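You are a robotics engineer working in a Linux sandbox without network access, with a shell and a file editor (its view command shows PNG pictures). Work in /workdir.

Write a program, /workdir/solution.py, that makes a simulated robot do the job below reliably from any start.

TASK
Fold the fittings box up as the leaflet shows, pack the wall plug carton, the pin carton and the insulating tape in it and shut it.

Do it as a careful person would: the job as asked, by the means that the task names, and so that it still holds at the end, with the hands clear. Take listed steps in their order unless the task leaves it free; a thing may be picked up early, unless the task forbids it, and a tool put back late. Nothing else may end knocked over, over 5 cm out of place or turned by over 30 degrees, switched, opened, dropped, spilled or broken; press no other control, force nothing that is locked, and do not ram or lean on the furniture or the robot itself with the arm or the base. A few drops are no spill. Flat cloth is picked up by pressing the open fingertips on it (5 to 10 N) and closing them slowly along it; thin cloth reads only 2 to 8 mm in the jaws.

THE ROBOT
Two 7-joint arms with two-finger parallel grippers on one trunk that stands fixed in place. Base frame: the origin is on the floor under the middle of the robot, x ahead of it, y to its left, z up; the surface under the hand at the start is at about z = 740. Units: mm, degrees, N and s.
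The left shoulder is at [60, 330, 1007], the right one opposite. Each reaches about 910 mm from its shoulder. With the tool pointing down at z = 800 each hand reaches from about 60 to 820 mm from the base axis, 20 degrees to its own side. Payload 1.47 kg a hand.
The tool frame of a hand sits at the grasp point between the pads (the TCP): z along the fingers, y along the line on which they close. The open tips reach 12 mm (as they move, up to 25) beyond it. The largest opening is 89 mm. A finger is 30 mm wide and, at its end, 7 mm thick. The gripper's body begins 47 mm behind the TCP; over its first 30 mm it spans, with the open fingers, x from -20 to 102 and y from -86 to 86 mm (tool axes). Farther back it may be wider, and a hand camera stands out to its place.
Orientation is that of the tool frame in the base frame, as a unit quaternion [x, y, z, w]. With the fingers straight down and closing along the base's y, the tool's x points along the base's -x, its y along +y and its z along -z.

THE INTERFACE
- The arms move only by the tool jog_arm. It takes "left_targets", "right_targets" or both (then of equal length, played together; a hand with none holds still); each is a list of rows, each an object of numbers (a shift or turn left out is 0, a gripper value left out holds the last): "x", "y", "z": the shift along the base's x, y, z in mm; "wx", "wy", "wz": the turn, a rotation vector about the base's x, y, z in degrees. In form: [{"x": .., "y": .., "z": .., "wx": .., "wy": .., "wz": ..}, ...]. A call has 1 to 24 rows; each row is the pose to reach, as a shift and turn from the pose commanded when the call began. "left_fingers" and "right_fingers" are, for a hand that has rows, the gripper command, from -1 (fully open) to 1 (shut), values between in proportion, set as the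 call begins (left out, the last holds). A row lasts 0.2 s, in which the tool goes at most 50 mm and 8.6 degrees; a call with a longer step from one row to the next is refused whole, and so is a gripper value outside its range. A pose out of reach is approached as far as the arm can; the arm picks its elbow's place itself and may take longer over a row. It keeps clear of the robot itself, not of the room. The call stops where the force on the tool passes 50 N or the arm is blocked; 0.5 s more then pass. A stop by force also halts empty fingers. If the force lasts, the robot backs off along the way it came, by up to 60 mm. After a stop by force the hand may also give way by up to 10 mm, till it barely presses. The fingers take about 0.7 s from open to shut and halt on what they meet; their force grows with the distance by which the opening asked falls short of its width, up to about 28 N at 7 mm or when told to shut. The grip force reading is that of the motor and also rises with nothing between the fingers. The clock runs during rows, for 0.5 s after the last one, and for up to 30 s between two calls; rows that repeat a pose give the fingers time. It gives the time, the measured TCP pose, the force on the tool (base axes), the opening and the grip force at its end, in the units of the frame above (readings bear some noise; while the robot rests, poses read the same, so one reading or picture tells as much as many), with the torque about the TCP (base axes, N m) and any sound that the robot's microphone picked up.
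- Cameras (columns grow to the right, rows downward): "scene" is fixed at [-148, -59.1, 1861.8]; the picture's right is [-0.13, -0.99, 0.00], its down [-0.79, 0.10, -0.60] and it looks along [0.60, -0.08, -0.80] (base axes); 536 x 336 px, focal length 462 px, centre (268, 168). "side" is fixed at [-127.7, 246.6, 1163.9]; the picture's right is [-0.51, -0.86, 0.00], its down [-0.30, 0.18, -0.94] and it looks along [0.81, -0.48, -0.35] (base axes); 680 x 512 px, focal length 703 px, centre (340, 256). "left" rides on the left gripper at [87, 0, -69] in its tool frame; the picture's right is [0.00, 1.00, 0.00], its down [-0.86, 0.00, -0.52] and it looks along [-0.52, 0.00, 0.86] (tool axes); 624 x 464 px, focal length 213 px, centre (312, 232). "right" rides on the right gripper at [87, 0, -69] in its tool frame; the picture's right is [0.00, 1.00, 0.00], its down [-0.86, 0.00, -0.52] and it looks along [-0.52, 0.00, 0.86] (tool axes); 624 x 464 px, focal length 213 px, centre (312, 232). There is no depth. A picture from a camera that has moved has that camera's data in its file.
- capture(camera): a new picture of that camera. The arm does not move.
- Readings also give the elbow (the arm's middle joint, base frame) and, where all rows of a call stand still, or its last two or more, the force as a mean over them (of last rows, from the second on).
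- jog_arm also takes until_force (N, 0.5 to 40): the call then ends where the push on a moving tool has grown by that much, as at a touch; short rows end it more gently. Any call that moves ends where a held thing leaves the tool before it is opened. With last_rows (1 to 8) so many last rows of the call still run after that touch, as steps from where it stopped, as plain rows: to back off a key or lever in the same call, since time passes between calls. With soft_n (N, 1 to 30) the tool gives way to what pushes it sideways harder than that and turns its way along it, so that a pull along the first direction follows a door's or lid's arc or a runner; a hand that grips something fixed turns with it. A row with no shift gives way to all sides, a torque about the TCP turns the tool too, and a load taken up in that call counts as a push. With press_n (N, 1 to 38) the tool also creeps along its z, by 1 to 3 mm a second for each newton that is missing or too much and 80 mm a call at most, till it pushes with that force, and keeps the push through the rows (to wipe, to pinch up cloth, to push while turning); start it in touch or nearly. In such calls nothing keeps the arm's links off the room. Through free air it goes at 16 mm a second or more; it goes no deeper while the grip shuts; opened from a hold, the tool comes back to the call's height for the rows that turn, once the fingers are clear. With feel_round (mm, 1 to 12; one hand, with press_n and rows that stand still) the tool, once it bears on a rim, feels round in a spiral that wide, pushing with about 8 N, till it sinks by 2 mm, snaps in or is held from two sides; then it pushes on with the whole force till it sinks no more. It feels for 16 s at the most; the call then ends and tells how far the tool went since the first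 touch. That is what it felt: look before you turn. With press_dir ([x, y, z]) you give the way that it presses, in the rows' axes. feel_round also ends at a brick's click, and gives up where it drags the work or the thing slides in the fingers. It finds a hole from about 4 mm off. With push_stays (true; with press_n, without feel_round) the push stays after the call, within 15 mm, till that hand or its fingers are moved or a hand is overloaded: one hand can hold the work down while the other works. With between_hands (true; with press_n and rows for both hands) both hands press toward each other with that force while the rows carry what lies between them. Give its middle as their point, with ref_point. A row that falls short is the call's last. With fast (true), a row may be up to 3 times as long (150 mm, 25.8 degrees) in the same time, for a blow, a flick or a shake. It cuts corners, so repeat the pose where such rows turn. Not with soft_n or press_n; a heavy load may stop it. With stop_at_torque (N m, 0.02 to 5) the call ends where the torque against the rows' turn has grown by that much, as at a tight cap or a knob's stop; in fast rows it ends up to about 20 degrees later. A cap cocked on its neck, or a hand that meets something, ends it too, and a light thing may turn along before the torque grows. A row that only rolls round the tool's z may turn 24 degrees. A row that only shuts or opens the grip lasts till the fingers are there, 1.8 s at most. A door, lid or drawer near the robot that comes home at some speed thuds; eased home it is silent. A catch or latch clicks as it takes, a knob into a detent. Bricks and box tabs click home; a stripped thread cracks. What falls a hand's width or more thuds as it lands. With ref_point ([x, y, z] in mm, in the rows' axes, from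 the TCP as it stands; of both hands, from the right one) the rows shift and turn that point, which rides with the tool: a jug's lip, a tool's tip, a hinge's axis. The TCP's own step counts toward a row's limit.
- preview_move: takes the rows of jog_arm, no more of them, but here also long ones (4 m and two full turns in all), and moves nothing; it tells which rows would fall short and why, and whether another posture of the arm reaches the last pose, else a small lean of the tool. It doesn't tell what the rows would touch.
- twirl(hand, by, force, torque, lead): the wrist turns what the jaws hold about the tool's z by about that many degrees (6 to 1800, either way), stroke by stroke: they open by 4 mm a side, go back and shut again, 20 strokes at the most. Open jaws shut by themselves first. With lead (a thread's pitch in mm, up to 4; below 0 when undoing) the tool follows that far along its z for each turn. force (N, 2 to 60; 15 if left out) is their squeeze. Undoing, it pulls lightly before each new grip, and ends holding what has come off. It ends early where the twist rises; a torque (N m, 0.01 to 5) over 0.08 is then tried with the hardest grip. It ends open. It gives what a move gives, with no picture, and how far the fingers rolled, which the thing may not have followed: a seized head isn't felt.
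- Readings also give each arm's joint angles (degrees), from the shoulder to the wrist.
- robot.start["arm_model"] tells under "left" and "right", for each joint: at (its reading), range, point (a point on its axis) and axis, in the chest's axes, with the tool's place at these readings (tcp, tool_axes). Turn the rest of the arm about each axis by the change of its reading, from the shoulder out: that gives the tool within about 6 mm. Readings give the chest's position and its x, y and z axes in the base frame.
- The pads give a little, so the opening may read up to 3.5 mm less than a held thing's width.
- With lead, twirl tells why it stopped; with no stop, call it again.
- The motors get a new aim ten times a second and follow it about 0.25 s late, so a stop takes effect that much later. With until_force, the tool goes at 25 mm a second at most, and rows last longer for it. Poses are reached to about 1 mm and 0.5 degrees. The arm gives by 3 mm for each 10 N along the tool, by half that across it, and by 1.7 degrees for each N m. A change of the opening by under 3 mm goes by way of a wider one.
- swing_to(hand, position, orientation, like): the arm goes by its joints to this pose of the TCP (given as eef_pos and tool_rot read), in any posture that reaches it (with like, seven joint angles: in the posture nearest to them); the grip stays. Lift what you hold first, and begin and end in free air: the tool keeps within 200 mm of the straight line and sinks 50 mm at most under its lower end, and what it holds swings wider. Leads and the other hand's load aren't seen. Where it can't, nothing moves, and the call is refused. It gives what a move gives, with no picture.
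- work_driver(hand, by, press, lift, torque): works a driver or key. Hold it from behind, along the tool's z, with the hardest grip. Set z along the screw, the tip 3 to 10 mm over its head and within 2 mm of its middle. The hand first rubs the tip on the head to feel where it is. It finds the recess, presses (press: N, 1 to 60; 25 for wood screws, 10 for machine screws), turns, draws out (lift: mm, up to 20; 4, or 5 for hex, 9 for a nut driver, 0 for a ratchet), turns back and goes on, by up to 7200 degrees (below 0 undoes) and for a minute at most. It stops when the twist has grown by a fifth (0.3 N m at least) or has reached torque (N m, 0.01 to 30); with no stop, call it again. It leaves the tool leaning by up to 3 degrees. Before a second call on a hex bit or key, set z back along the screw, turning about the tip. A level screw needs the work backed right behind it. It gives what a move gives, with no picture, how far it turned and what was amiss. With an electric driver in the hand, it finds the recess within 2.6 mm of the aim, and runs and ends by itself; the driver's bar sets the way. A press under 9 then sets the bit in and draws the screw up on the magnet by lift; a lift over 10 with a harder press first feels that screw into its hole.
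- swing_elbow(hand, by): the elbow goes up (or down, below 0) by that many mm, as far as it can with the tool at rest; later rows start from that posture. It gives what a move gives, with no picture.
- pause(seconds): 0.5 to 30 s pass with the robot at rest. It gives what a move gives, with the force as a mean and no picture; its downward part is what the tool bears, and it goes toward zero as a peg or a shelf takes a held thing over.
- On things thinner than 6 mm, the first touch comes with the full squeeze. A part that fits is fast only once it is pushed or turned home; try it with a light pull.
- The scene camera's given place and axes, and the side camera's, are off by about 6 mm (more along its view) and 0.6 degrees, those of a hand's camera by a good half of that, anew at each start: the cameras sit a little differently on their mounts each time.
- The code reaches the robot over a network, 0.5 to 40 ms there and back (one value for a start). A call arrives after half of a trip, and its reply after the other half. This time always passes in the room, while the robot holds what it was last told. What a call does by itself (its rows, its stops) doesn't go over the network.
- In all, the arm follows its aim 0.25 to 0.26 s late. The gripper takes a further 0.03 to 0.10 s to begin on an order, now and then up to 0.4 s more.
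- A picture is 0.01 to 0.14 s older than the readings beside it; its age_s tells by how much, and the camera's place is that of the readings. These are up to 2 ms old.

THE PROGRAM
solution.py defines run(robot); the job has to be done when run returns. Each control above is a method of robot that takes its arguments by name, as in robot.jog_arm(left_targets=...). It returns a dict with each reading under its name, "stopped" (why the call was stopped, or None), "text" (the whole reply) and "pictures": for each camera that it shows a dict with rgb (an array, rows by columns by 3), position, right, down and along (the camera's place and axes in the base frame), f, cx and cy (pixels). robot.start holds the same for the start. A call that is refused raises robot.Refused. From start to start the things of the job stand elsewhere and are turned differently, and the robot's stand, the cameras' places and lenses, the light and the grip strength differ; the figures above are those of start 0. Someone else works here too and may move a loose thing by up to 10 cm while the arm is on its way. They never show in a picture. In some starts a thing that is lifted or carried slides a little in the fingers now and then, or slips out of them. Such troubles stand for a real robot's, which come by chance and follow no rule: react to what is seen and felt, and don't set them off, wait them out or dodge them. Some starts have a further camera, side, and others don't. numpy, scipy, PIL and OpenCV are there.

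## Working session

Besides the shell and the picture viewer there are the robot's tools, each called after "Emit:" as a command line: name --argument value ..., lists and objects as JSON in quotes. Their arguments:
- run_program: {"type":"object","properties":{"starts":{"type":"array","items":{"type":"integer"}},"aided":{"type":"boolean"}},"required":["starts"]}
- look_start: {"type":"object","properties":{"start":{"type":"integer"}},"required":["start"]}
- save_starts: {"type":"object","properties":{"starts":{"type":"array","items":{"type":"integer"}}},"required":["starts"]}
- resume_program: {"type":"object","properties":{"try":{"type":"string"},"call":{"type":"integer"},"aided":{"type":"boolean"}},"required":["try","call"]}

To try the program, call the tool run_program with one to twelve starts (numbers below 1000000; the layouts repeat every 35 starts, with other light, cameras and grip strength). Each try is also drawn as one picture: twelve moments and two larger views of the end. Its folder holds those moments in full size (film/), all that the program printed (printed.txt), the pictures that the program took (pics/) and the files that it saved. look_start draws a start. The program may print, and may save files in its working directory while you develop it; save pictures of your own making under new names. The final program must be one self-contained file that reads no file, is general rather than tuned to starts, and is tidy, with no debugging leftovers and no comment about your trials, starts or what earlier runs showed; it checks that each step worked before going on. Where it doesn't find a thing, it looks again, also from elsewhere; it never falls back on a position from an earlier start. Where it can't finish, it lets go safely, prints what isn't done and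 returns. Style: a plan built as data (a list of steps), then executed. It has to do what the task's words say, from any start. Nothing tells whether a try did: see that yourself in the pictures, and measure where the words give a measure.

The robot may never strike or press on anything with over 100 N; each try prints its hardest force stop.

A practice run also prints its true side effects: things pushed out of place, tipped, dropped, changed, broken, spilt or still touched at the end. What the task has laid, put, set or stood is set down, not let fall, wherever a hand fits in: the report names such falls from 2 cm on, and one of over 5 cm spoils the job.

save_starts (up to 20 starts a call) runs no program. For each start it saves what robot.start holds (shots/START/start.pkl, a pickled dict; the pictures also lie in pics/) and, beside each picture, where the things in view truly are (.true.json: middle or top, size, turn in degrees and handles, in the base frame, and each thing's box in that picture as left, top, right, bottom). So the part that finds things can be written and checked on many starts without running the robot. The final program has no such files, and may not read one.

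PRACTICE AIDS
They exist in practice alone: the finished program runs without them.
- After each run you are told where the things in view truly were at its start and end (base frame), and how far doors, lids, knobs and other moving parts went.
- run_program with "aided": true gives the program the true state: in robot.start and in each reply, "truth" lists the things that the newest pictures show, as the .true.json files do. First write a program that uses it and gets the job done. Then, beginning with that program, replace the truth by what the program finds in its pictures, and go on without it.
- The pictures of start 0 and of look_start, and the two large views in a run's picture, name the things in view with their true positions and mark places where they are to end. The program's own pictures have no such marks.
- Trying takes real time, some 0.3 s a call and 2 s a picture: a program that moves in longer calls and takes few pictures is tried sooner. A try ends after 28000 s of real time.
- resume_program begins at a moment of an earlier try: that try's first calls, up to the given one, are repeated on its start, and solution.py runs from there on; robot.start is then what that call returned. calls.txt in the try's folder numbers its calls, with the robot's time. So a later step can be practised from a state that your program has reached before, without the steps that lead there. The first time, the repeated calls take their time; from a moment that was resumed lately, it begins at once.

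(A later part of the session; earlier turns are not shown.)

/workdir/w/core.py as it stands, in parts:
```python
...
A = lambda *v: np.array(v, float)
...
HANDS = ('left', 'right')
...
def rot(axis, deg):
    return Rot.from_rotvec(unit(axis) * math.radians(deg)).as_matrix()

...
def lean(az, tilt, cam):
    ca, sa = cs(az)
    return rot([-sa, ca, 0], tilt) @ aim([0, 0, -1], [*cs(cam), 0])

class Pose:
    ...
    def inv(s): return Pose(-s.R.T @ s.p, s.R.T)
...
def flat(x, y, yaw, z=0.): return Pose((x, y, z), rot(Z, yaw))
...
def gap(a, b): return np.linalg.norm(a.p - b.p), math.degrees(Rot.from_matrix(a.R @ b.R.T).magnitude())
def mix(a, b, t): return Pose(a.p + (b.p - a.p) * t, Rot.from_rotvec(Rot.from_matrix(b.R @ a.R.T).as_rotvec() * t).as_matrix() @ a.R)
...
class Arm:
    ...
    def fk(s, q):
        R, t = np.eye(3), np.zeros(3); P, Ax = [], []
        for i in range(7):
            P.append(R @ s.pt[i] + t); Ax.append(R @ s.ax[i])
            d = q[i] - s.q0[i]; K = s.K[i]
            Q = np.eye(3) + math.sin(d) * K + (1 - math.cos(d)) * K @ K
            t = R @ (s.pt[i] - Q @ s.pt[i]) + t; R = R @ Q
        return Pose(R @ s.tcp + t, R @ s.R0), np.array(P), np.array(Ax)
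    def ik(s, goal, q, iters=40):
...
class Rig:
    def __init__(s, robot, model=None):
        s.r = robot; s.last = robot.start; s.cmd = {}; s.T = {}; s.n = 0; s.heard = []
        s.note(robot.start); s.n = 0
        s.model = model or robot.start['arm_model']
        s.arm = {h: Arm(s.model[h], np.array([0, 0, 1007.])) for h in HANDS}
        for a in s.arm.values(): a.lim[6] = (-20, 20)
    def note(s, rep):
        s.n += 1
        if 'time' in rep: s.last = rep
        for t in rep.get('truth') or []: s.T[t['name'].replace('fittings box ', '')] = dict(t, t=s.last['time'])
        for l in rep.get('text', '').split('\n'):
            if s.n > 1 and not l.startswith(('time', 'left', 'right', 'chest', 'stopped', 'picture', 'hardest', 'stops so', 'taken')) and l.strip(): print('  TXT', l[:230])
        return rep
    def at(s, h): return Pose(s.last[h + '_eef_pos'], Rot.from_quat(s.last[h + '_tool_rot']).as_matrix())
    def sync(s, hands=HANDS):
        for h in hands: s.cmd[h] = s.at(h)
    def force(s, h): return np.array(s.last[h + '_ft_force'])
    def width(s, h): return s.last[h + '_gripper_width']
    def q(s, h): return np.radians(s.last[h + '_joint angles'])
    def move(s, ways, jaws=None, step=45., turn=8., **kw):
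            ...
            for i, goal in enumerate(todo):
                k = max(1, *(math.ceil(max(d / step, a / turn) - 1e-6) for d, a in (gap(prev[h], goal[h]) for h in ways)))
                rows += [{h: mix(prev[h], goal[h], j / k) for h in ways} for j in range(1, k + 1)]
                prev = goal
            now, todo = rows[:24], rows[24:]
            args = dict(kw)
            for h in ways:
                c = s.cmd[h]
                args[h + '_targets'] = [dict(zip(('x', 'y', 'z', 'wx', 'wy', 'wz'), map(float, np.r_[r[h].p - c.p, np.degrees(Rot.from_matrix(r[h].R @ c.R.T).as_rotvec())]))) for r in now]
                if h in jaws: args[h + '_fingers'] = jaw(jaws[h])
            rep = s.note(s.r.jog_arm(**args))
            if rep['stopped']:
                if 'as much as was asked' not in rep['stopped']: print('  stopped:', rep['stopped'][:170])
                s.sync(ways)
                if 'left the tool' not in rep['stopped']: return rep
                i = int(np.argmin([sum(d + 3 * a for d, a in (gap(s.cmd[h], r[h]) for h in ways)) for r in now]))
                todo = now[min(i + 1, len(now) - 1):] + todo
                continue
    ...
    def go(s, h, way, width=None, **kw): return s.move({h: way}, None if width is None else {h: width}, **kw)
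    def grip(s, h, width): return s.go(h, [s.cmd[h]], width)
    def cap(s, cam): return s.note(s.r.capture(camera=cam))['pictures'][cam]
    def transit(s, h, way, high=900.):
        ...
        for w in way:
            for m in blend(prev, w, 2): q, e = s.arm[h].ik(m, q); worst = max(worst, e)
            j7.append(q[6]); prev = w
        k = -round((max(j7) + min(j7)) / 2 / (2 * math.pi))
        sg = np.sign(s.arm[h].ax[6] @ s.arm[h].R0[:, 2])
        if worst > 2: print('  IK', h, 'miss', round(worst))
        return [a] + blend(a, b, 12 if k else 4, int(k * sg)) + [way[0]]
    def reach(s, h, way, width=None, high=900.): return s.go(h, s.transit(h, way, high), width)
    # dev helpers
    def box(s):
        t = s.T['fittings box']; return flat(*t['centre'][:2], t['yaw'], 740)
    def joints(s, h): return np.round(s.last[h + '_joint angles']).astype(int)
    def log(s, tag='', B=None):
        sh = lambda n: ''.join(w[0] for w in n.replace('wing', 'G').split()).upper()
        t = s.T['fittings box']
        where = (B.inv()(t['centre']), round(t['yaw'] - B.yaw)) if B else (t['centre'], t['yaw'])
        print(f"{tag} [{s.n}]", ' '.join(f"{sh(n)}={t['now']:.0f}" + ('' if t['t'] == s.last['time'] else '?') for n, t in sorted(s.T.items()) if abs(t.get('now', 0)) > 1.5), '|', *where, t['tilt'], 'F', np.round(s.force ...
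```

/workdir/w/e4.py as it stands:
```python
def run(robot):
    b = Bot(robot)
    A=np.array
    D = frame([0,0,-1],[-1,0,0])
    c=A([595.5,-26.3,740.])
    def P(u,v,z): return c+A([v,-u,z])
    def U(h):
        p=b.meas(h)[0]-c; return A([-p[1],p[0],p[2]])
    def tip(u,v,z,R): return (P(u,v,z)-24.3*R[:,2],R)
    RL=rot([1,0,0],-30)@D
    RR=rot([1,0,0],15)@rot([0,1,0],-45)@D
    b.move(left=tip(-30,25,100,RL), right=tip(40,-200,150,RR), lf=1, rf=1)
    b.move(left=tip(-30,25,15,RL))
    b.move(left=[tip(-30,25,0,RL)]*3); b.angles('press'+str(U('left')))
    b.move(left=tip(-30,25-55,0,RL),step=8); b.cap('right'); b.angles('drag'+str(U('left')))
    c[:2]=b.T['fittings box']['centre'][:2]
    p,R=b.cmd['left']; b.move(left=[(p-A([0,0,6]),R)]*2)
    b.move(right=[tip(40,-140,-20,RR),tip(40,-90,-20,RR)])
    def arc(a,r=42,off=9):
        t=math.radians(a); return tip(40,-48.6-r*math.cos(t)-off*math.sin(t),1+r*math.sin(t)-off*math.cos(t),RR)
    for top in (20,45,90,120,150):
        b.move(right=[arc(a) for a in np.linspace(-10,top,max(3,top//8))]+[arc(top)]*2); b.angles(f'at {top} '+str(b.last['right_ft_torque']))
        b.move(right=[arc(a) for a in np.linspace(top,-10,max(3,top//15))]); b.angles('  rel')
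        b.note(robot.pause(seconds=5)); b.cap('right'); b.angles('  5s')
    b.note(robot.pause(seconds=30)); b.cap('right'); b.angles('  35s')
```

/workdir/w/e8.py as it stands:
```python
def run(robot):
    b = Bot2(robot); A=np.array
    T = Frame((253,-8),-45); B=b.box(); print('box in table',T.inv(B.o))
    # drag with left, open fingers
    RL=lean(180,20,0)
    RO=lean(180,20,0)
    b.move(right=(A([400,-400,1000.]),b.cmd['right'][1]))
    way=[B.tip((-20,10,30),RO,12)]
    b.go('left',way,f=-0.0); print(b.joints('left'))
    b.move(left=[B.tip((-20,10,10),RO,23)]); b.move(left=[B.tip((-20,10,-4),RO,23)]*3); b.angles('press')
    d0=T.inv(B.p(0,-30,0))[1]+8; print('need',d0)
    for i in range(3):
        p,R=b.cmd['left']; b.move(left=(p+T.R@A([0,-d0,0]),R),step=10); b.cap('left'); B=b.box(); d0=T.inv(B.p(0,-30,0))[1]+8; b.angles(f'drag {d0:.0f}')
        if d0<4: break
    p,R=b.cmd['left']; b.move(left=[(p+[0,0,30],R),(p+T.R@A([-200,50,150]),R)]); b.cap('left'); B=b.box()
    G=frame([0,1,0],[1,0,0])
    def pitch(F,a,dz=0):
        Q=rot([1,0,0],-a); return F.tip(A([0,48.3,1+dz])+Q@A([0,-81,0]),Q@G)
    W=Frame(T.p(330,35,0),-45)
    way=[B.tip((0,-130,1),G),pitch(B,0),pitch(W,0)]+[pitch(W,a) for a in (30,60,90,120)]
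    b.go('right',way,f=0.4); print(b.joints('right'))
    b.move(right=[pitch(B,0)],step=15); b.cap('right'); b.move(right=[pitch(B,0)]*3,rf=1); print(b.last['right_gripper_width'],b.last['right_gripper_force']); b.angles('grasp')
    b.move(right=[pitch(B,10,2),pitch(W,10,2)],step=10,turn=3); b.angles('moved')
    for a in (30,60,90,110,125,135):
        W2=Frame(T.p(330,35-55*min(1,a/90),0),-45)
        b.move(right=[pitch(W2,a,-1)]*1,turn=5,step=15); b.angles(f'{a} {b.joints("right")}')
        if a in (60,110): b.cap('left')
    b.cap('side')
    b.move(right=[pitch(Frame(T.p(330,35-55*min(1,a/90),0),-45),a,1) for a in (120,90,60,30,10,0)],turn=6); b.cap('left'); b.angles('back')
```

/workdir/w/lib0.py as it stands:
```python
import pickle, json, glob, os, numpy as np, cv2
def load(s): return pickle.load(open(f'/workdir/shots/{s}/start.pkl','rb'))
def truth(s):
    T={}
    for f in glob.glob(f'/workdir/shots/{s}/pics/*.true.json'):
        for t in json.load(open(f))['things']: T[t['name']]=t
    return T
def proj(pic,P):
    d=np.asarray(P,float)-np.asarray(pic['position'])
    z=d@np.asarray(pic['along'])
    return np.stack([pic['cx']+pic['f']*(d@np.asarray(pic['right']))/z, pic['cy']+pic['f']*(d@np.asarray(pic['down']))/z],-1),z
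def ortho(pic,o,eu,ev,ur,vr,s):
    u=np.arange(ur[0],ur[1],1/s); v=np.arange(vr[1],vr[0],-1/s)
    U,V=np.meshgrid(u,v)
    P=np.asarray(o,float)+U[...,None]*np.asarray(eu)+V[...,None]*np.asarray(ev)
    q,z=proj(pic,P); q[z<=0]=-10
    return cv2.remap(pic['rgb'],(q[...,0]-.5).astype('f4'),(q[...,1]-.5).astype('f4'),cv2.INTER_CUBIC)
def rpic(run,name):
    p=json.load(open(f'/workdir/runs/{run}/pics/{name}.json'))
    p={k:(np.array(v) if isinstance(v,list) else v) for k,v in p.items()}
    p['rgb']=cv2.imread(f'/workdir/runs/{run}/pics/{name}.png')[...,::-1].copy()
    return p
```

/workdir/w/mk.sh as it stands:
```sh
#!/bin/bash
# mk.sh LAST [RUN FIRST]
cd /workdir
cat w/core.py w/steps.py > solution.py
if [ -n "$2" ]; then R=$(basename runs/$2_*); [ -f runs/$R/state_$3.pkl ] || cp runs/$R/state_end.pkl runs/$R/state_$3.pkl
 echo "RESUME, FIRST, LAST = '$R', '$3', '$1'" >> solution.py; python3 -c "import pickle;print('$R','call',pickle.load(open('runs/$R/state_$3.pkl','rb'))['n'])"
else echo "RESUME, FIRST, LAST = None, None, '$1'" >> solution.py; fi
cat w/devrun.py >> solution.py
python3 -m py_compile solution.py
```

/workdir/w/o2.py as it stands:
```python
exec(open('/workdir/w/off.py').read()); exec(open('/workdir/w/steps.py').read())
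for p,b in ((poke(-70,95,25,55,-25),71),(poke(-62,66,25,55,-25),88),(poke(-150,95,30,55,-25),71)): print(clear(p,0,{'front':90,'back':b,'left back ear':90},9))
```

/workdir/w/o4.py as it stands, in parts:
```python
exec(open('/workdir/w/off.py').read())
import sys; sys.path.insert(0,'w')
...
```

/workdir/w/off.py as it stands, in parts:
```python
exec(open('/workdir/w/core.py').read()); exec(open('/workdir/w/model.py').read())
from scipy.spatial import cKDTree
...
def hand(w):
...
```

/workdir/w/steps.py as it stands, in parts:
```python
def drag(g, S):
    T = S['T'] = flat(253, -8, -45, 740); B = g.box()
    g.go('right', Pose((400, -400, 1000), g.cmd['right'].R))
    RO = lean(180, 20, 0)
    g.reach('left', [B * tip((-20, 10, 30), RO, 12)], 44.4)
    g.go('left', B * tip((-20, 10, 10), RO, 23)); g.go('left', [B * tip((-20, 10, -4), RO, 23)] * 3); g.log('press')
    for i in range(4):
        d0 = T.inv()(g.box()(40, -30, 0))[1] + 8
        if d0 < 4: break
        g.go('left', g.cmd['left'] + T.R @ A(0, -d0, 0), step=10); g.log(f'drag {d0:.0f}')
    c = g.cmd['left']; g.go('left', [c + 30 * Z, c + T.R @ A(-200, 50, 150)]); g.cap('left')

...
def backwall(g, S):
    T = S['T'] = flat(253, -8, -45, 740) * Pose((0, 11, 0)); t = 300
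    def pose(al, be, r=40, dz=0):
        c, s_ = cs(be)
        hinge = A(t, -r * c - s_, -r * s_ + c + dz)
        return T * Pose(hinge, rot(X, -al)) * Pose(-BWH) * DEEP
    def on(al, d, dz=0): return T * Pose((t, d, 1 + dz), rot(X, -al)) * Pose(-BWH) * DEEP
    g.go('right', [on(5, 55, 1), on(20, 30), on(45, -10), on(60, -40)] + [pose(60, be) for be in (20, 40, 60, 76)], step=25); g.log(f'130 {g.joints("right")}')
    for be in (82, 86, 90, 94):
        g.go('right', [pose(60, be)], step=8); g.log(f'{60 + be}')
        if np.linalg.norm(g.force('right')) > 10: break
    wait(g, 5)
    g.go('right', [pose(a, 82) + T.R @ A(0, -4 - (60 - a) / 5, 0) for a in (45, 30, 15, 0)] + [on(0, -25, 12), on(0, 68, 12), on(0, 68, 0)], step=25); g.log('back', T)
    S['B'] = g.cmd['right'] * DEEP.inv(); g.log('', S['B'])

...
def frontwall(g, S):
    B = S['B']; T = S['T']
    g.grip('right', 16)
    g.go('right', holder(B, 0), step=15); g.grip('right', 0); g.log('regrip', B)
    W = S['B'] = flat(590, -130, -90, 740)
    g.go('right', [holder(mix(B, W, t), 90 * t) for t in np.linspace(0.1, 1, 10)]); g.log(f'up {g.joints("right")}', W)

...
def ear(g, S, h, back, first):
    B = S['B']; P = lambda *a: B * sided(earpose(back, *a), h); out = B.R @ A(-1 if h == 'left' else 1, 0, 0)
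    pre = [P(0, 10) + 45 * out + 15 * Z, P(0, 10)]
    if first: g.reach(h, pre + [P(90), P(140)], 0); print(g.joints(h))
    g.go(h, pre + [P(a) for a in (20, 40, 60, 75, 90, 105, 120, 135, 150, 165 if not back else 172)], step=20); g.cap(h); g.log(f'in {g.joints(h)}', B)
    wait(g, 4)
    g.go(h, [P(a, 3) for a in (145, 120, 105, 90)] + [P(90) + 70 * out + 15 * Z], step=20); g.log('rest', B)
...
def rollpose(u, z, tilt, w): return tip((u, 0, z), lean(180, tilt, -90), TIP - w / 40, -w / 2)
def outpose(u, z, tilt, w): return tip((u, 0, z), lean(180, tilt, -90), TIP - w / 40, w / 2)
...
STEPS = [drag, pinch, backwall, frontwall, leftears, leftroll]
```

```bash
cd /workdir
cat > w/mock.py <<'E'
exec(open('/workdir/w/off.py').read())
import sys; sys.path.insert(0,'/workdir/w')
from lib0 import load, truth
def tab(s): return flat(480,322,-90,740) if s in (2,3,20,21) else flat(265,130,0,740) if s==13 else flat(261,0,-45,740)
def track(a,goal,q,iters=12):
    for _ in range(iters):
        now,P,Ax=a.fk(q); e=np.r_[(goal.p-now.p)/200,Rot.from_matrix(goal.R@now.R.T).as_rotvec()]
        if np.linalg.norm(e)<2e-3: break
        J=np.vstack([np.cross(Ax,now.p-P).T/200,Ax.T]); W=np.ones(7)
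        for _ in range(3):
            Jw=J*W; dq=W*(Jw.T@np.linalg.solve(Jw@Jw.T+0.001*np.eye(6),e)); dq*=min(1,0.15/(abs(dq).max()+1e-9))
            bad=((q+dq<a.lim[:,0])|(q+dq>a.lim[:,1]))&(W>0)
            if not bad.any(): break
            W[bad]=0
        q=np.clip(q+dq,a.lim[:,0],a.lim[:,1])
    return q,np.linalg.norm(e)*200
def spheres(a,q):
    H,P,Ax=a.fk(q); k=P[5]-Ax[4]*np.sign(Ax[4]@(P[5]-P[3]))*270
    L=[(P[1]+(P[3]-P[1])*t,55) for t in (0,.33,.66,1)]+[(k+(P[5]-k)*t,48) for t in (0,.25,.5,.75)]+[(P[5],70),(H(0,0,-247),55),(H(0,0,-190),45),(H(0,0,-140),48)]
    L+=[(H(0,y,z),32) for y in (-24,24) for z in (-75,-105)]+[(H(93,0,-84),28),(H(0,0,0),20),(H(0,-30,-38),22),(H(0,30,-38),22)]
    return np.array([l[0] for l in L]),np.array([l[1] for l in L])
def boxd(p,lo,hi): return np.linalg.norm(np.maximum(np.maximum(lo-p,p-hi),0),axis=1)
class Mock:
    def __init__(s,n):
        st=load(n); s.T=tab(n); s.arm={h:Arm(st['arm_model'][h],A(0,0,1007)) for h in HANDS}; s.q={h:np.radians(st[h+'_joint angles']) for h in HANDS}
        s.cmd={h:s.arm[h].fk(s.q[h])[0] for h in HANDS}; s.w={h:88.8 for h in HANDS}; s.truth=list(truth(n).values()); s.t=0; s.reset()
        s.start=dict(s.rep(),arm_model=st['arm_model'])
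    def reset(s): s.worst={}
    def low(s,k,v): s.worst[k]=min(s.worst.get(k,1e9),v)
    def rep(s):
        r={'time':s.t,'stopped':None,'text':'','truth':s.truth,'pictures':{c:None for c in ('left','right','scene','side')}}
        for h in HANDS:
            H=s.arm[h].fk(s.q[h])[0]
            r.update({h+'_eef_pos':H.p,h+'_tool_rot':Rot.from_matrix(H.R).as_quat(),h+'_joint angles':np.degrees(s.q[h]),h+'_ft_force':np.zeros(3),h+'_ft_torque':np.zeros(3),h+'_gripper_width':s.w[h],h+'_gripper_force':0})
        return r
    def check(s,moved):
        sp={h:spheres(s.arm[h],s.q[h]) for h in HANDS}
        s.low('arms',(np.linalg.norm(sp['left'][0][:,None]-sp['right'][0],axis=2)-sp['left'][1][:,None]-sp['right'][1]).min())
        for h in moved:
            a=s.arm[h]; m=np.degrees(np.minimum(s.q[h]-a.lim[:,0],a.lim[:,1]-s.q[h])); j=int(m.argmin())
            if m[j]<15: s.low(f'{h[0]}J{j+1}',m[j])
            p,r=sp[h]; t=s.T.inv()(p)
            Lf=(Pose((0,383,0),rot(X,-27))).inv()(t)
            s.low(h[0]+'leaf',(boxd(Lf,A(135,0,0),A(555,100,300))-r).min()); s.low(h[0]+'wall',(580-t[:,1]-r).min())
            s.low(h[0]+'tab',(boxd(t[:12],A(0,0,-800),A(1400,580,0))-r[:12]).min())
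            s.low(h[0]+'base',min((boxd(p[5:],A(-150,-430,0),A(160,430,745))-r[5:]).min(),(np.linalg.norm(p[7:,:2]-a.pt[0,:2],axis=1)-65-r[7:]).min()))
            s.low(h[0]+'reach',649-np.linalg.norm(p[8]-p[0]))
    def jog_arm(s,**k):
        hs=[h for h in HANDS if h+'_targets' in k]; c0=dict(s.cmd)
        for i in range(len(k[hs[0]+'_targets'])):
            for h in hs:
                r=k[h+'_targets'][i]; goal=Pose(c0[h].p+A(r['x'],r['y'],r['z']),Rot.from_rotvec(np.radians([r['wx'],r['wy'],r['wz']])).as_matrix()@c0[h].R)
                q0=s.q[h]; d,an=gap(goal,s.cmd[h])
                for t in (.5,1): s.q[h],e=track(s.arm[h],mix(s.cmd[h],goal,t),s.q[h])
                s.cmd[h]=goal
                if e>1.5: s.low(h[0]+'MISS',-e)
                s.low(h[0]+'dq',-np.degrees(abs(s.q[h]-q0)).max()*8/max(an,d/6,2))
            s.check(hs); s.t+=.2
        for h in hs:
            if h+'_fingers' in k: s.w[h]=(1-k[h+'_fingers'])*44.4
        s.t+=.5; return s.rep()
    def swing_to(s,hand,position,orientation,like=None):
        goal=Pose(position,Rot.from_quat(orientation).as_matrix()); q1,e=track(s.arm[hand],goal,np.radians(like) if like is not None else s.q[hand],60); q0=s.q[hand]
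        if e>1.5: s.low(hand[0]+'MISS',-e)
        for t in np.linspace(0,1,12):
            s.q[hand]=q0+(q1-q0)*t; s.check([hand]); s.low(hand[0]+'swingz',s.arm[hand].fk(s.q[hand])[0].p[2]-740)
        s.cmd[hand]=goal; s.t+=3; return s.rep()
    def pause(s,seconds): s.t+=seconds; return s.rep()
    def capture(s,camera): return s.rep()
    def report(s,tag):
        lim={'arms':25,'leaf':45,'wall':45,'tab':20,'base':30,'reach':25,'dq':-28,'swingz':150}
        print(f'{tag:10s} t={s.t:.0f}',{k:round(v) for k,v in s.worst.items() if v<lim.get(k,lim.get(k[1:],1e9))},*[np.round(np.degrees(s.q[h])).astype(int) for h in HANDS]); s.reset()
E
cat > w/m1.py <<'E'
exec(open('/workdir/w/mock.py').read()); exec(open('/workdir/w/steps.py').read())
Rig.log=lambda *a,**k:None
import builtins
for n in map(int,sys.argv[1:]):
    M=Mock(n); g=Rig(M); g.sync(); S={'T':M.T,'mock':1}; print('start',n)
    for f in STEPS:
        pr=print; print=lambda *a,**k:None
        try: f(g,S)
        except SystemExit: pass
        print=pr; M.report(f.__name__)
        if f.__name__=='drag':
            B=M.T*flat(M.T.inv()(g.box().p)[0],22,0); b=[t for t in M.truth if t['name']=='fittings box'][0]; b['centre']=list(B.p); b['yaw']=B.yaw; g.note(M.rep())
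E
python3 - <<'E'
s=open('/workdir/w/core.py').read()
s=s.replace("    # dev helpers","""    def home(s, h, goal, like=None):
        a = s.arm[h]; d = goal(0, 0, -247) - a.pt[0]
        az = math.atan2(d[1], d[0]) * a.ax[0][2]
        best = None
        for j7 in (-2, 0, 2):
            q, e = a.ik(goal, np.radians(like) if like else [az, 0, 0, 2, 0, 1.2, j7], 60)
            q[6] = (q[6] + math.pi) % (2 * math.pi) - math.pi
            cost = e + 10 * abs(q[2]) + 10 * abs(q[4])
            if best is None or cost < best[0]: best = cost, q
        s.note(s.r.swing_to(hand=h, position=[float(v) for v in goal.p], orientation=[float(v) for v in Rot.from_matrix(goal.R).as_quat()], like=[float(v) for v in np.degrees(best[1])]))
        s.sync([h])
    # dev helpers""")
open('/workdir/w/core.py','w').write(s)
s=open('/workdir/w/steps.py').read()
s=s.replace("T = S['T'] = flat(253, -8, -45, 740); B = g.box()","T = S.setdefault('T', flat(253, -8, -45, 740) * Pose((0, 11, 0))); B = g.box()")
s=s.replace("T = S['T'] = flat(253, -8, -45, 740) * Pose((0, 11, 0)); t = 300","T = S['T']; t = 300")
s=s.replace("g.go('right', Pose((400, -400, 1000), g.cmd['right'].R))","g.home('right', Pose((420, -380, 1000), lean(0, 0, T.yaw))); g.home('left', Pose((420, 200, 1000), lean(0, 0, T.yaw)))")
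s=s.replace("if d0 < 4: break","if d0 < 4 or (i and 'mock' in S): break")
s=s.replace("flat(590, -130, -90, 740)","flat(545, -140, -70, 740)")
s=s.replace("if first: g.reach(h, pre + [P(90), P(140)], 0); print(g.joints(h))","if first: g.home(h, Pose(np.r_[pre[0].p[:2], 900], pre[0].R) + 40 * out); g.go(h, pre[0], 0); print(g.joints(h))")
open('/workdir/w/steps.py','w').write(s)
E
time python3 w/m1.py 27
```

```text
start 27
drag       t=15 {} [ 38 -12   7 147   8  25 -13] [-10 -22   2 133   1  69  37]
pinch      t=21 {'rJ4': 14} [ 38 -12   7 147   8  25 -13] [  88  -81 -129  141   79   32 -103]
backwall   t=36 {} [ 38 -12   7 147   8  25 -13] [  91  -76 -131  140   81   38 -103]
frontwall  t=43 {'rdq': -32, 'rJ1': 10} [ 38 -12   7 147   8  25 -13] [ 165  -21 -154  125    9   39   72]
leftears   t=74 {'lleaf': 18, 'lswingz': 140} [  6  40   6 104  68  56 135] [ 165  -21 -154  125    9   39   72]
leftroll   t=86 {'ldq': -86, 'rJ1': 10, 'lJ7': 1, 'lMISS': -152} [104  76 -85  99  93  76 174] [ 165  -21 -154  125   10   39   72]
real	0m1.021s
user	0m1.100s
sys	0m0.048s
```

```bash
cd /workdir; cat > w/m2.py <<'E'
exec(open('/workdir/w/mock.py').read()); exec(open('/workdir/w/steps.py').read())
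M=Mock(27); a=M.arm['left']; B=flat(545,-140,-70,740)
q=np.radians([6,40,6,104,68,56,135.]); prev=a.fk(q)[0]
for P in (rollpose(-215,12,52,0),rollpose(-128,66,45,0),outpose(-84,33,45,40),outpose(-83,28,30,40),outpose(-83,22,15,40),outpose(-83,14,0,40)):
    P=B*P
    for t in np.linspace(.1,1,10): q,e=track(a,mix(prev,P,t),q)
    prev=P; print(np.round(np.degrees(q)),round(e),np.linalg.norm(a.fk(q)[1][5]-a.pt[0]).round())
E
python3 w/m2.py
```

```text
[  7.  20.  13. 139. 112.  37. 113.] 0 347.0
[ 16.  19.  19. 127.  98.  20. 141.] 0 400.0
[ 21.  29.  20. 116.  98.  15. 141.] 0 447.0
[ 86.  44. -53. 112.  90.  43. 175.] 4 463.0
[102.  59. -76. 107.  94.  59. 175.] 113 482.0
[105.  75. -85.  99.  92.  75. 175.] 158 513.0
```

```bash
cd /workdir; cat > w/p1.py <<'E'
import itertools
import math

import cv2
import numpy as np
from scipy.spatial.transform import Rotation

X, Y, Z = np.eye(3)
HANDS = ('left', 'right')
OTHER = {'left': 'right', 'right': 'left'}
SIDE = {'left': -1, 'right': 1}
TIP = 24.3          # the shut fingertips' reach beyond the TCP
WIDE = 88.8         # the largest opening


class Failed(Exception):
    """A step did not work."""


# ---------------------------------------------------------------- poses

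def vec(*values):
    return np.array(values, float)


def unit(v):
    return np.asarray(v, float) / np.linalg.norm(v)


def cos_sin(degrees):
    return math.cos(math.radians(degrees)), math.sin(math.radians(degrees))


def rot(axis, degrees):
    return Rotation.from_rotvec(unit(axis) * math.radians(degrees)).as_matrix()


def aim(fingers, camera):
    """The tool's axes from the way the fingers point and the side its camera is on."""
    z = unit(fingers)
    x = unit(camera - z * (camera @ z))
    return np.column_stack([x, np.cross(z, x), z])


def lean(toward, tilt, camera):
    """Fingers down, the camera at one bearing, the wrist then tilted toward another."""
    c, s = cos_sin(toward)
    return rot((-s, c, 0), tilt) @ aim(-Z, vec(*cos_sin(camera), 0))


class Pose:
    """A place and a turn. `a * b` chains poses, `a(points)` maps points, `a + d` shifts."""

    def __init__(self, p=(0, 0, 0), R=None):
        self.p = np.array(p, float)
        self.R = np.eye(3) if R is None else R

    def __mul__(self, other):
        return Pose(self.p + self.R @ other.p, self.R @ other.R)

    def __call__(self, *point):
        return self.p + np.asarray(point[0] if len(point) == 1 else point, float) @ self.R.T

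    def __add__(self, shift):
        return Pose(self.p + shift, self.R)

    def inv(self):
        return Pose(-self.R.T @ self.p, self.R.T)

    @property
    def yaw(self):
        return math.degrees(math.atan2(self.R[1, 0], self.R[0, 0]))


def flat(x, y, yaw, z=0.0):
    return Pose((x, y, z), rot(Z, yaw))


def about(point, axis, degrees):
    R = rot(axis, degrees)
    return Pose(point - R @ np.asarray(point, float), R)


def reach_of(width):
    return np.interp(width, (0, WIDE / 2, WIDE), (TIP, TIP - 1.3, 12))


def tip(point, R, width=0.0, finger=0):
    """The TCP pose that puts the fingertips' middle (or that of the +y or -y finger) at a point."""
    return Pose(point - reach_of(width) * R[:, 2] - finger * width / 2 * R[:, 1], R)


def sided(pose, side):
    """A pose meant for the box's left side, mirrored if it is wanted on the right."""
    if side == 'left':
        return pose
    M = np.diag([-1.0, 1, 1])
    return Pose(M @ pose.p, M @ pose.R @ np.diag([1.0, -1, 1]))


def turn_between(a, b):
    return Rotation.from_matrix(b.R @ a.R.T).as_rotvec()


def gap(a, b):
    return np.linalg.norm(a.p - b.p), math.degrees(np.linalg.norm(turn_between(a, b)))


def mix(a, b, t):
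    return Pose(a.p + (b.p - a.p) * t, Rotation.from_rotvec(turn_between(a, b) * t).as_matrix() @ a.R)


def steps_between(a, b, step, turn):
    far, angle = gap(a, b)
    return max(1, math.ceil(max(far / step, angle / turn) - 1e-6))


def box_distance(points, low, high):
    return np.linalg.norm(np.maximum(np.maximum(low - points, points - high), 0), axis=-1)

E
cat > w/p2.py <<'E'

# ---------------------------------------------------------------- arms

class Arm:
    """One arm's kinematics, for many postures (rows of joint angles) at a time."""

    HAND = np.array([(0, 0, -247, 55), (0, 0, -190, 45), (0, 0, -140, 48), (0, -24, -105, 32), (0, 24, -105, 32),
                     (0, -24, -75, 30), (0, 24, -75, 30), (93, 0, -84, 28), (0, 0, 0, 20)], float)
    RADII = np.r_[[55] * 4, [48] * 4, 70, HAND[:, 3]]
    LINKS = 11          # so many of the balls belong to the arm and wrist, the rest to the hand

    def __init__(self, model, chest):
        self.zero, self.limits = np.radians(model['at']), np.radians(model['range'])
        self.points, self.axes = chest(model['point']), np.array([chest.R @ unit(a) for a in model['axis']])
        self.tool = chest * Pose(model['tcp'], np.array(model['tool_axes']).T)
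        self.shoulder = self.points[1]
        self.cross = [np.cross(np.eye(3), a) for a in self.axes]

    def chain(self, q):
        R, t = np.tile(np.eye(3), (len(q), 1, 1)), np.zeros((len(q), 3))
        points, axes = [], []
        for i, K in enumerate(self.cross):
            points.append(R @ self.points[i] + t)
            axes.append(R @ self.axes[i])
            d = (q[:, i] - self.zero[i])[:, None, None]
            R = R @ (np.eye(3) + np.sin(d) * K + (1 - np.cos(d)) * (K @ K))
            t = points[-1] - R @ self.points[i]
        return R @ self.tool.p + t, R @ self.tool.R, np.stack(points, 1), np.stack(axes, 1)

    def follow(self, q, goal, rounds=4, stride=0.25):
        """The least joint motion toward a pose, as the robot makes it, and the miss in mm."""
        for k in range(rounds + 1):
            p, R, points, axes = self.chain(q)
            miss = np.c_[(goal.p - p) / 200, Rotation.from_matrix(goal.R @ R.transpose(0, 2, 1)).as_rotvec()]
            if k == rounds:
                return q, 200 * np.linalg.norm(miss, axis=1)
            Jt = np.concatenate([np.cross(axes, p[:, None] - points) / 200, axes], 2)
            dq = (Jt @ np.linalg.solve(Jt.transpose(0, 2, 1) @ Jt + 0.001 * np.eye(6), miss[..., None]))[..., 0]
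            q = q + dq * np.minimum(1, stride / (np.abs(dq).max(1, keepdims=True) + 1e-9))

    def postures(self, pose):
        """A spread of postures that reach a pose."""
        d = pose(0, 0, -247) - self.shoulder
        bearing = math.degrees(math.atan2(d[1], d[0])) * self.axes[0, 2]
        seeds = [(bearing - 0.8 * swing, lift, swing, 115, fore, bend, roll) for swing in range(-100, 101, 25)
                 for lift in (-25, 35) for fore, bend in ((0, 70), (90, 50), (-90, 50), (0, -50)) for roll in (-90, 90)]
        q, miss = self.follow(np.radians(seeds), pose, 30, 0.4)
        q = (q + math.pi) % math.tau - math.pi
        q = q[(miss < 1) & (self.leeway(q) > 4)]
        return q[np.unique(np.round(q / 0.25), axis=0, return_index=True)[1]]

    def leeway(self, q):
        return np.degrees(np.minimum(q - self.limits[:, 0], self.limits[:, 1] - q)).min(1)

    def balls(self, q):
        """The middles of the balls that stand for the arm and the hand."""
        p, R, points, axes = self.chain(q)
        shoulder, elbow, wrist = points[:, 1], points[:, 3], points[:, 5]
        along = axes[:, 4] * np.sign(np.sum(axes[:, 4] * (wrist - elbow), 1, keepdims=True))
        links = [shoulder + (elbow - shoulder) * t for t in (0, 0.33, 0.66, 1)] + [wrist - along * d for d in (270, 200, 135, 70, 0)]
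        return np.concatenate([np.stack(links, 1), p[:, None] + self.HAND[:, :3] @ R.transpose(0, 2, 1)], 1)


class Rig:
    """The robot's two arms: moves by absolute poses, and postures chosen for the work ahead."""

    def __init__(self, robot):
        self.robot, self.last = robot, robot.start
        chest = Pose(robot.start['chest position'], np.array(robot.start['chest axes']).T)
        self.arm = {h: Arm(robot.start['arm_model'][h], chest) for h in HANDS}
        self.aimed = {h: self.at(h) for h in HANDS}
        self.solids = {}        # name: (pose, low corner, high corner) of what the arms must clear

    def call(self, control, **arguments):
        reply = getattr(self.robot, control)(**arguments)
        if 'time' in reply:
            self.last = reply
        return reply

    def at(self, hand):
        return Pose(self.last[hand + '_eef_pos'], Rotation.from_quat(self.last[hand + '_tool_rot']).as_matrix())

    def joints(self, hand):
        return np.radians([self.last[hand + '_joint angles']])

    def force(self, hand):
        return np.array(self.last.get(hand + '_mean force', self.last[hand + '_ft_force']))

    def width(self, hand):
        return self.last[hand + '_gripper_width']

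    def picture(self, camera):
        return self.call('capture', camera=camera)['pictures'][camera]

    def wait(self, seconds):
        self.call('pause', seconds=seconds)

    def move(self, ways, widths=None, step=40.0, turn=8.0, **options):
        """Takes the hands through their poses together. Returns why it was stopped, if it was."""
        ways = {h: [way] if isinstance(way, Pose) else list(way) for h, way in ways.items()}
        goals = [{h: way[min(i, len(way) - 1)] for h, way in ways.items()} for i in range(max(map(len, ways.values())))]
        options.update({h + '_fingers': float(np.clip(1 - 2 * w / WIDE, -1, 1)) for h, w in (widths or {}).items()})
        for _ in range(40):
            rows, before = [], self.aimed
            for goal in goals:
                n = max(steps_between(before[h], goal[h], step, turn) for h in ways)
                rows += [{h: mix(before[h], goal[h], k / n) for h in ways} for k in range(1, n + 1)]
                before = goal
            rows, goals = rows[:24], rows[24:]
            for h in ways:
                shifts = (np.r_[row[h].p - self.aimed[h].p, np.degrees(turn_between(self.aimed[h], row[h]))] for row in rows)
                options[h + '_targets'] = [dict(zip(('x', 'y', 'z', 'wx', 'wy', 'wz'), map(float, s))) for s in shifts]
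            stopped = self.call('jog_arm', **options)['stopped']
            if stopped:
                self.aimed.update({h: self.at(h) for h in ways})
                if 'left the tool' not in stopped:
                    return stopped
                off = [sum(far + 3 * angle for far, angle in (gap(self.aimed[h], row[h]) for h in ways)) for row in rows]
                goals = rows[min(int(np.argmin(off)) + 1, len(rows) - 1):] + goals
                continue
            self.aimed.update(rows[-1])
            for h in ways:
                far, angle = gap(self.at(h), self.aimed[h])
                if max(far, angle) > 5 + np.linalg.norm(self.force(h)):
                    self.aimed[h] = self.at(h)
                    return f'the {h} arm fell short by {far:.0f} mm and {angle:.0f} degrees'
            if not goals:
                return None
        return 'stopped again and again'

    def both(self, ways, widths=None, **options):
        stopped = self.move(ways, widths, **options)
        if stopped:
            raise Failed(stopped)

    def go(self, hand, way, width=None, **options):
        self.both({hand: way}, None if width is None else {hand: width}, **options)

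    def grip(self, hand, width):
        self.go(hand, self.aimed[hand], width)

    def crowding(self, hand, q, whole=False):
        """A penalty for each posture whose links (or hand too) come near the room or the other arm."""
        arm, other = self.arm[hand], self.arm[OTHER[hand]]
        n = None if whole else arm.LINKS
        balls, radii = arm.balls(q)[:, :n], arm.RADII[:n]
        theirs = other.balls(self.joints(OTHER[hand]))[0]
        room = (np.linalg.norm(balls[:, :, None] - theirs, axis=3) - other.RADII).min(2)
        for pose, low, high in self.solids.values():
            room = np.minimum(room, box_distance(pose.inv()(balls), low, high))
        room[:, 7:] = np.minimum(room[:, 7:], box_distance(balls[:, 7:] - arm.shoulder, vec(-50, -50, -300), vec(50, 50, 50)))
        return np.maximum(0, 50 - (room - radii).min(1)) ** 2 / 25

    def rate(self, hand, q, way):
        """How badly each posture would fare along a way."""
        arm = self.arm[hand]
        worst = np.zeros((4, len(q)))
        for a, b in zip(way, way[1:] + way[-1:]):
            n = steps_between(a, b, 48, 8)
            far, angle = gap(a, b)
            for k in range(1, n + 1):
                before, (q, miss) = q, arm.follow(q, mix(a, b, k / n), 3)
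                speed = np.degrees(np.abs(q - before)).max(1) * 8 / max(angle / n, far / n / 6, 2)
                worst = np.maximum(worst, [30 * np.maximum(0, miss - 1.5), np.maximum(0, 22 - arm.leeway(q)) ** 2 / 8,
                                           np.maximum(0, speed - 14) ** 2 / 15, self.crowding(hand, q)])
        return worst.sum(0)

    def best_posture(self, hand, way):
        """The posture in which to begin a way, and its penalty, the swing into it included."""
        arm, now = self.arm[hand], self.joints(hand)
        q = np.vstack([arm.postures(way[0]), arm.follow(now, way[0], 20)[0]])
        floor = min(self.at(hand).p[2], way[0].p[2]) - 25
        swing = np.zeros(len(q))
        for t in np.linspace(0.1, 0.9, 9):
            between = now + (q - now) * t
            p = arm.chain(between)[0]
            astray = np.linalg.norm(p - mix(self.at(hand), way[0], t).p, axis=1)
            swing = np.maximum(swing, self.crowding(hand, between, True) + np.maximum(0, floor - p[:, 2]) + np.maximum(0, astray - 130))
        cost = self.rate(hand, q, way) + swing + 2.0 * np.abs(q - now).max(1) + 1.5 * np.abs(q[:, 2])
        return q[np.argsort(cost)], np.sort(cost)

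    def enter(self, hand, way):
        """Swings the arm through free air to the first pose of a way, in a posture that suits all of it."""
        postures, costs = self.best_posture(hand, way)
        for q, cost in zip(postures[:6], costs):
            if cost > costs[0] + 40 or cost > 250:
                break
            try:
                stopped = self.call('swing_to', hand=hand, position=way[0].p.tolist(), like=np.degrees(q).tolist(),
                                    orientation=Rotation.from_matrix(way[0].R).as_quat().tolist())['stopped']
            except self.robot.Refused:
                continue
            self.aimed[hand] = self.at(hand) if stopped else way[0]
            if stopped:
                raise Failed(stopped)
            return
        raise Failed(f'the {hand} arm finds no way to its work')

E
cat > w/dev.py <<'E'

import pickle, os, time
np.set_printoptions(precision=1, suppress=True, linewidth=200)
class DevRig(Rig):
    n = 0; T = None
    def __init__(self, robot):
        super().__init__(robot); self.T = {}; self.note(robot.start)
    def note(self, rep):
        for t in rep.get('truth') or []: self.T[t['name'].replace('fittings box ', '')] = dict(t, t=self.last['time'])
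    def call(self, control, **a):
        self.n += 1
        try: rep = super().call(control, **a)
        except self.robot.Refused as e: print('  REFUSED', control, str(e)[:200]); raise
        self.note(rep)
        if rep.get('stopped') and 'as much as was asked' not in rep['stopped']: print('  stopped:', rep['stopped'][:130])
        for l in rep.get('text', '').split('\n'):
            if not l.startswith(('time', 'left', 'right', 'chest', 'stopped', 'picture', 'hardest', 'stops so', 'taken')) and l.strip(): print('  TXT', l[:200])
        if control == 'swing_to' and np.abs(np.array(a['like']) - self.last[a['hand'] + '_joint angles']).max() > 8: print('  swing wanted', np.round(a['like']), 'got', self.J(a['hand']))
        return rep
    def best_posture(self, hand, way):
        q, c = super().best_posture(hand, way)
        if c[0] > 25: print('  posture', hand, np.round(np.degrees(q[0])), 'cost', round(c[0]))
        return q, c
    def box(self):
        t = self.T['fittings box']; return flat(*t['centre'][:2], t['yaw'], 740)
    def J(self, h): return np.round(self.last[h + '_joint angles']).astype(int)
    def log(self, tag='', B=None):
        if 'fittings box' not in self.T: return print(tag)
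        sh = lambda n: ''.join(w[0] for w in n.replace('wing', 'G').split()).upper()
        t = self.T['fittings box']
        where = (np.round(B.inv()(t['centre'])).astype(int), round(t['yaw'] - B.yaw)) if B else (t['centre'], t['yaw'])
        print(f"{tag} [{self.n}]", ' '.join(f"{sh(n)}={t['now']:.0f}" + ('' if t['t'] == self.last['time'] else '?') for n, t in sorted(self.T.items()) if abs(t.get('now', 0)) > 2.5), '|', *where, t['tilt'], 'F', *(np.round(self.force(h)).astype(int) for h in HANDS), 'w', self.width('left'), self.width('right'))
E
cat > w/devrun.py <<'E'

def run(robot):
    if RESUME:
        st = pickle.load(open(f'/workdir/runs/{RESUME}/state_{FIRST}.pkl', 'rb'))
        class Again:
            Refused = robot.Refused
            start = {**st['last'], 'arm_model': st['model'], **robot.start}
            def __getattr__(s, k): return getattr(robot, k)
        g = DevRig(Again()); g.n = st['n']; g.aimed = {h: Pose(*v) for h, v in st['cmd'].items()}
        g.T = {**st['T'], **g.T}; g.solids = {k: (Pose(*v[0]), *v[1:]) for k, v in st['solids'].items()}
        S = {k: Pose(*v[1:]) if isinstance(v, tuple) and v and isinstance(v[0], str) else v for k, v in st['S'].items()}
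    else:
        g = DevRig(robot); S = {}
    names = [f.__name__ for f in STEPS]
    def save(name):
        pickle.dump(dict(model=g.robot.start['arm_model'], n=g.n, cmd={h: (c.p, c.R) for h, c in g.aimed.items()}, T=g.T, last={k: v for k, v in g.last.items() if k != 'pictures'},
                         solids={k: ((v[0].p, v[0].R), *v[1:]) for k, v in g.solids.items()},
                         S={k: ('pose', v.p, v.R) if isinstance(v, Pose) else v for k, v in S.items()}), open(f'state_{name}.pkl', 'wb'))
        print('==', name, 'call', g.n)
    i0 = names.index(FIRST) if RESUME else 0; i1 = names.index(LAST) + 1
    for f in STEPS[i0:i1]:
        save(f.__name__)
        try: f(g, S)
        except Failed as e: print('FAILED', e, g.J('left'), g.J('right')); return
    save(names[i1] if i1 < len(names) else 'end')
E
sed -i 's#cat w/core.py w/steps.py#cat w/p1.py w/p2.py w/model.py w/dev.py w/steps.py#' w/mk.sh
cat > w/steps.py <<'E'

def high(pose, z=900.): return Pose(np.r_[pose.p[:2], max(z, pose.p[2])], pose.R)
def room(g, T):
    g.solids.update(table=(T, vec(0, 0, -740), vec(1400, 580, -20)), wall=(T, vec(-1000, 580, -740), vec(2000, 700, 2000)),
                    leaflet=(T * Pose((0, 383, 0), rot(X, -27)), vec(135, 0, 0), vec(555, 100, 300)), base=(Pose(), vec(-150, -430, 0), vec(160, 430, 745)))
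def drag(g, S):
    T = S.setdefault('T', flat(253, -8, -45, 740) * Pose((0, 11, 0))); B = g.box(); room(g, T)
    g.enter('right', [Pose((400, -400, 1000), lean(0, 0, T.yaw))])
    RO = lean(180, 20, 0); P = B * tip((-20, 10, 10), RO, 44.4)
    g.enter('left', [high(P), P, P + T.R @ vec(0, -170, 0)])
    g.go('left', P, 44.4); g.go('left', [P + vec(0, 0, -14)] * 3); g.log('press')
    for i in range(4):
        d0 = T.inv()(g.box()(40, -30, 0))[1] + 12
        if d0 < 4 or (i and 'mock' in S): break
        g.go('left', g.aimed['left'] + T.R @ vec(0, -d0, 0), step=10); g.log(f'drag {d0:.0f}')
    c = g.aimed['left']; g.go('left', [c + 30 * Z, c + T.R @ vec(-130, 120, 170)]); g.picture('left')

DEEP = tip((40, -33, 1), aim(Y, X))
BWH = vec(0, 48.3, 1)
HOLD = tip((45, -75, 1), aim(rot(Z, 15) @ Y, X))
FWH = vec(0, -48.6, 1)
def holder(B, a=90): return B * about(FWH, X, -a) * HOLD
def bwways(T, t=300):
    def pose(al, be, r=40):
        c, s_ = cos_sin(be)
        return T * Pose((t, -r * c - s_, -r * s_ + c), rot(X, -al)) * Pose(-BWH) * DEEP
    def on(al, d, dz=0): return T * Pose((t, d, 1 + dz), rot(X, -al)) * Pose(-BWH) * DEEP
    there = [on(5, 55, 1), on(20, 30), on(45, -10), on(60, -40)] + [pose(60, be) for be in (20, 40, 60, 76)]
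    back = [pose(a, 82) + T.R @ vec(0, -4 - (60 - a) / 5, 0) for a in (45, 30, 15, 0)] + [on(0, -25, 12), on(0, 68, 12), on(0, 68, 0)]
    return there, [pose(60, be) for be in (82, 86, 90, 94)], back
WL = flat(545, -140, -70, 740)
def raising(B, W): return [holder(mix(B, W, t), 90 * t) for t in np.linspace(0, 1, 11)]
def pinch(g, S):
    B = g.box(); pre = B * DEEP + B.R @ vec(0, -90, 0)
    there, press, back = bwways(S['T'])
    g.enter('right', [high(pre, 830), pre, B * DEEP] + there + back + raising(back[-1] * DEEP.inv(), WL))
    g.go('right', pre, 26)
    g.go('right', B * DEEP, step=15); g.grip('right', 0); g.log(f'grasp {g.J("right")}', B)

def backwall(g, S):
    there, press, back = bwways(S['T'])
    g.go('right', there, step=25); g.log(f'130 {g.J("right")}')
    for P in press:
        g.go('right', P, step=8)
        if np.linalg.norm(g.force('right')) > 10: break
    g.log('pressed'); g.wait(5)
    g.go('right', back, step=25)
    S['B'] = g.aimed['right'] * DEEP.inv(); g.log('', S['B'])

def frontwall(g, S):
    way = raising(S['B'], WL)
    g.grip('right', 16)
    g.go('right', way[0], step=15); g.grip('right', 0); g.log('regrip', S['B'])
    S['B'] = WL
    g.go('right', way[1:]); g.log(f'up {g.J("right")}', WL)

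def earpose(back, a, out=0.):
    s = -1 if back else 1; c, sn = cos_sin(a); r = np.interp(a, [20, 60, 120, 145], [30, 21, 21, 30])
    tilt, yaw, z = (55, np.interp(a, [0, 70, 140], [-15, 0, 10]), 16) if back else (45, 0, 13)
    K = vec(-78.4, -48.5 * s + (4 if back else 0), z) + r * vec(-c, s * sn, 0) + (1 + out) * vec(-sn, -s * c, 0)
    return tip(K + rot(Z, yaw) @ vec(-4, s * 15 * np.clip((a - 90) / 15, -1, 1), 0), rot(Z, yaw) @ lean(180, tilt, -90))
def poke(u, v, z, tilt=50, yaw=0): return tip((u, v, z), rot(Z, yaw) @ lean(180, tilt, -90))
def earways(back):
    P = lambda *a: earpose(back, *a)
    return [P(0, 10) + vec(-45, 0, 15), P(0, 10)] + [P(a) for a in (20, 40, 60, 75, 90, 105, 120, 135, 150, 172 if back else 165)], [P(a, 3) for a in (145, 120, 105, 90)] + [P(90) + vec(-70, 0, 15)]
def ears(g, S, h):
    B = S['B']; W = lambda way: [B * sided(p, h) for p in way]
    (bi, bo), (fi, fo) = earways(1), earways(0)
    seat = [poke(-110, 2, 22), poke(-68, 2, 22), poke(-68, 2, 22), poke(-130, 2, 25)]
    nudge = [poke(-150, 90, 30, 58, -20), poke(-74, 90, 22, 58, -20), poke(-66, 66, 22, 58, -20), poke(-66, 66, 22, 58, -20), poke(-74, 90, 22, 58, -20), poke(-160, 90, 30, 58, -20)]
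    g.enter(h, W([high(bo[-1] + vec(-30, 0, 0), 120)] + bi + bo + fi + fo + nudge)); g.grip(h, 0)
    for there, back in ((bi, bo), (fi, fo)):
        g.go(h, W(there), step=20); g.picture(h); g.log(f'in {g.J(h)}', B); g.wait(4)
        g.go(h, W(back), step=20); g.log('rest', B)
    g.go(h, W(seat), step=20); g.log('seat', B)
    g.go(h, W(nudge), step=25); g.log('nudge', B)
    g.go(h, W([poke(-190, 20, 110)]))
def leftears(g, S): ears(g, S, 'left')

def rollpose(u, z, tilt, w): return tip((u, 0, z), lean(180, tilt, -90), w, -1)
def outpose(u, z, tilt, w): return tip((u, 0, z), lean(180, tilt, -90), w, 1)
def roll(g, S, h, then=()):
    B = S['B']; o = OTHER[h]; sg = -SIDE[h]
    P = lambda *a: B * sided(rollpose(*a), h); O = lambda *a: B * sided(outpose(*a), h)
    held = g.aimed[o]
    g.enter(h, [P(-215, 110, 52, 0), P(-215, 12, 52, 0), P(-128, 66, 45, 0), O(-84, 33, 45, 40), O(-83, 14, 0, 40)] + list(then))
    g.go(h, [P(-215, 12, 52, 0)])
    g.go(o, B * about((sg * 81, 0, 0), Y, sg * 9) * B.inv() * held, turn=4); g.picture(h); g.log('tilted', B)
    g.go(h, P(-176, 12, 52, 0), step=20)
    g.both({o: held, h: P(-168, 28, 52, 0)}, turn=4); g.log('under', B)
    g.go(h, [P(-150, 50, 50, 0), P(-128, 66, 45, 0)], step=15); g.log(f'raised {g.J(h)}', B)
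    g.go(h, P(-122, 66, 45, 40), 40); g.picture(h)
    g.go(h, P(-90, 66, 45, 40), step=15); g.log('mid', B)
    g.go(h, O(-84, 33, 45, 40), step=15); g.log('wall up', B); g.picture(h)
    g.go(h, [O(-83, 28, 30, 40), O(-83, 22, 15, 40)], step=10, turn=5); g.log('15', B)
    g.go(h, [O(-83, 14, 0, 40)], step=10, turn=5); g.log(f'over {g.J(h)}', B); g.picture(h)
    for w in (30, 20, 10):
        g.go(h, O(-83, 12, 0, w)); g.grip(h, w); g.log(w, B)
    g.go(h, O(-82, 12, 0, 7)); g.grip(h, 0); g.log('shut', B)
def leftroll(g, S):
    roll(g, S, 'left'); g.wait(3); g.grip('left', 25); g.log('open', S['B']); g.grip('right', 25); g.log('open', S['B']); g.picture('left')

STEPS = [drag, pinch, backwall, frontwall, leftears, leftroll]
E
python3 - <<'E'
s=open('/workdir/w/off.py').read()
s=s.replace("exec(open('/workdir/w/core.py').read()); exec(open('/workdir/w/model.py').read())","for _f in ('p1','p2','model','dev'): exec(open(f'/workdir/w/{_f}.py').read())\nA=vec")
open('/workdir/w/off.py','w').write(s)
s=open('/workdir/w/mock.py').read()
s=s.replace("def tab(s)","Rot=Rotation\ndef fk(a,q):\n    p,R,P,Ax=a.chain(q[None]); return Pose(p[0],R[0]),P[0],Ax[0]\nArm.fk=fk\ndef tab(s)")
s=s.replace("a.lim","a.limits").replace("a.pt[","a.points[").replace("Arm(st['arm_model'][h],A(0,0,1007))","Arm(st['arm_model'][h],Pose((0,0,1007)))")
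s=s.replace("class Mock:","class Mock:\n    class Refused(Exception): pass").replace("s.start=dict(s.rep(),arm_model=st['arm_model'])","s.start=dict(s.rep(),arm_model=st['arm_model'],**{'chest position':[0,0,1007],'chest axes':np.eye(3)})")
open('/workdir/w/mock.py','w').write(s)
s=open('/workdir/w/m1.py').read()
s=s.replace("Rig.log=","DevRig.log=").replace("g=Rig(M); g.sync();","g=DevRig(M);").replace("pr=print; print=lambda *a,**k:None","").replace("except SystemExit: pass","except Failed as e: print('FAILED',e)").replace("print=pr; ","")
open('/workdir/w/m1.py','w').write(s)
E
time python3 w/m1.py 27
```

```text
start 27
drag       t=12 {} [ 43   0  -7 131  10  30 -22] [-18 -25   5 136   2  69  31]
pinch      t=19 {'rswingz': 90} [ 43   0  -7 131  10  30 -22] [-12  48 -11 143 115 102 -96]
backwall   t=33 {} [ 43   0  -7 131  10  30 -22] [-16  48  -8 142 112  99 -96]
frontwall  t=41 {} [ 43   0  -7 131  10  30 -22] [ 28  20 -18 124  31  44  57]
leftears   t=73 {'lleaf': 30, 'lswingz': 120} [ 45   7 -22 137  95  37 141] [ 28  20 -18 124  31  44  57]
  posture left [-29.  27.  32. 137. -91. -35. -65.] cost 92
leftroll   t=97 {'lleaf': 34, 'lswingz': 62, 'ldq': -35} [  2  55  52  91 -48  60 -92] [ 28  20 -18 124  31  44  57]
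real	0m1.729s
user	0m1.730s
sys	0m0.075s
```

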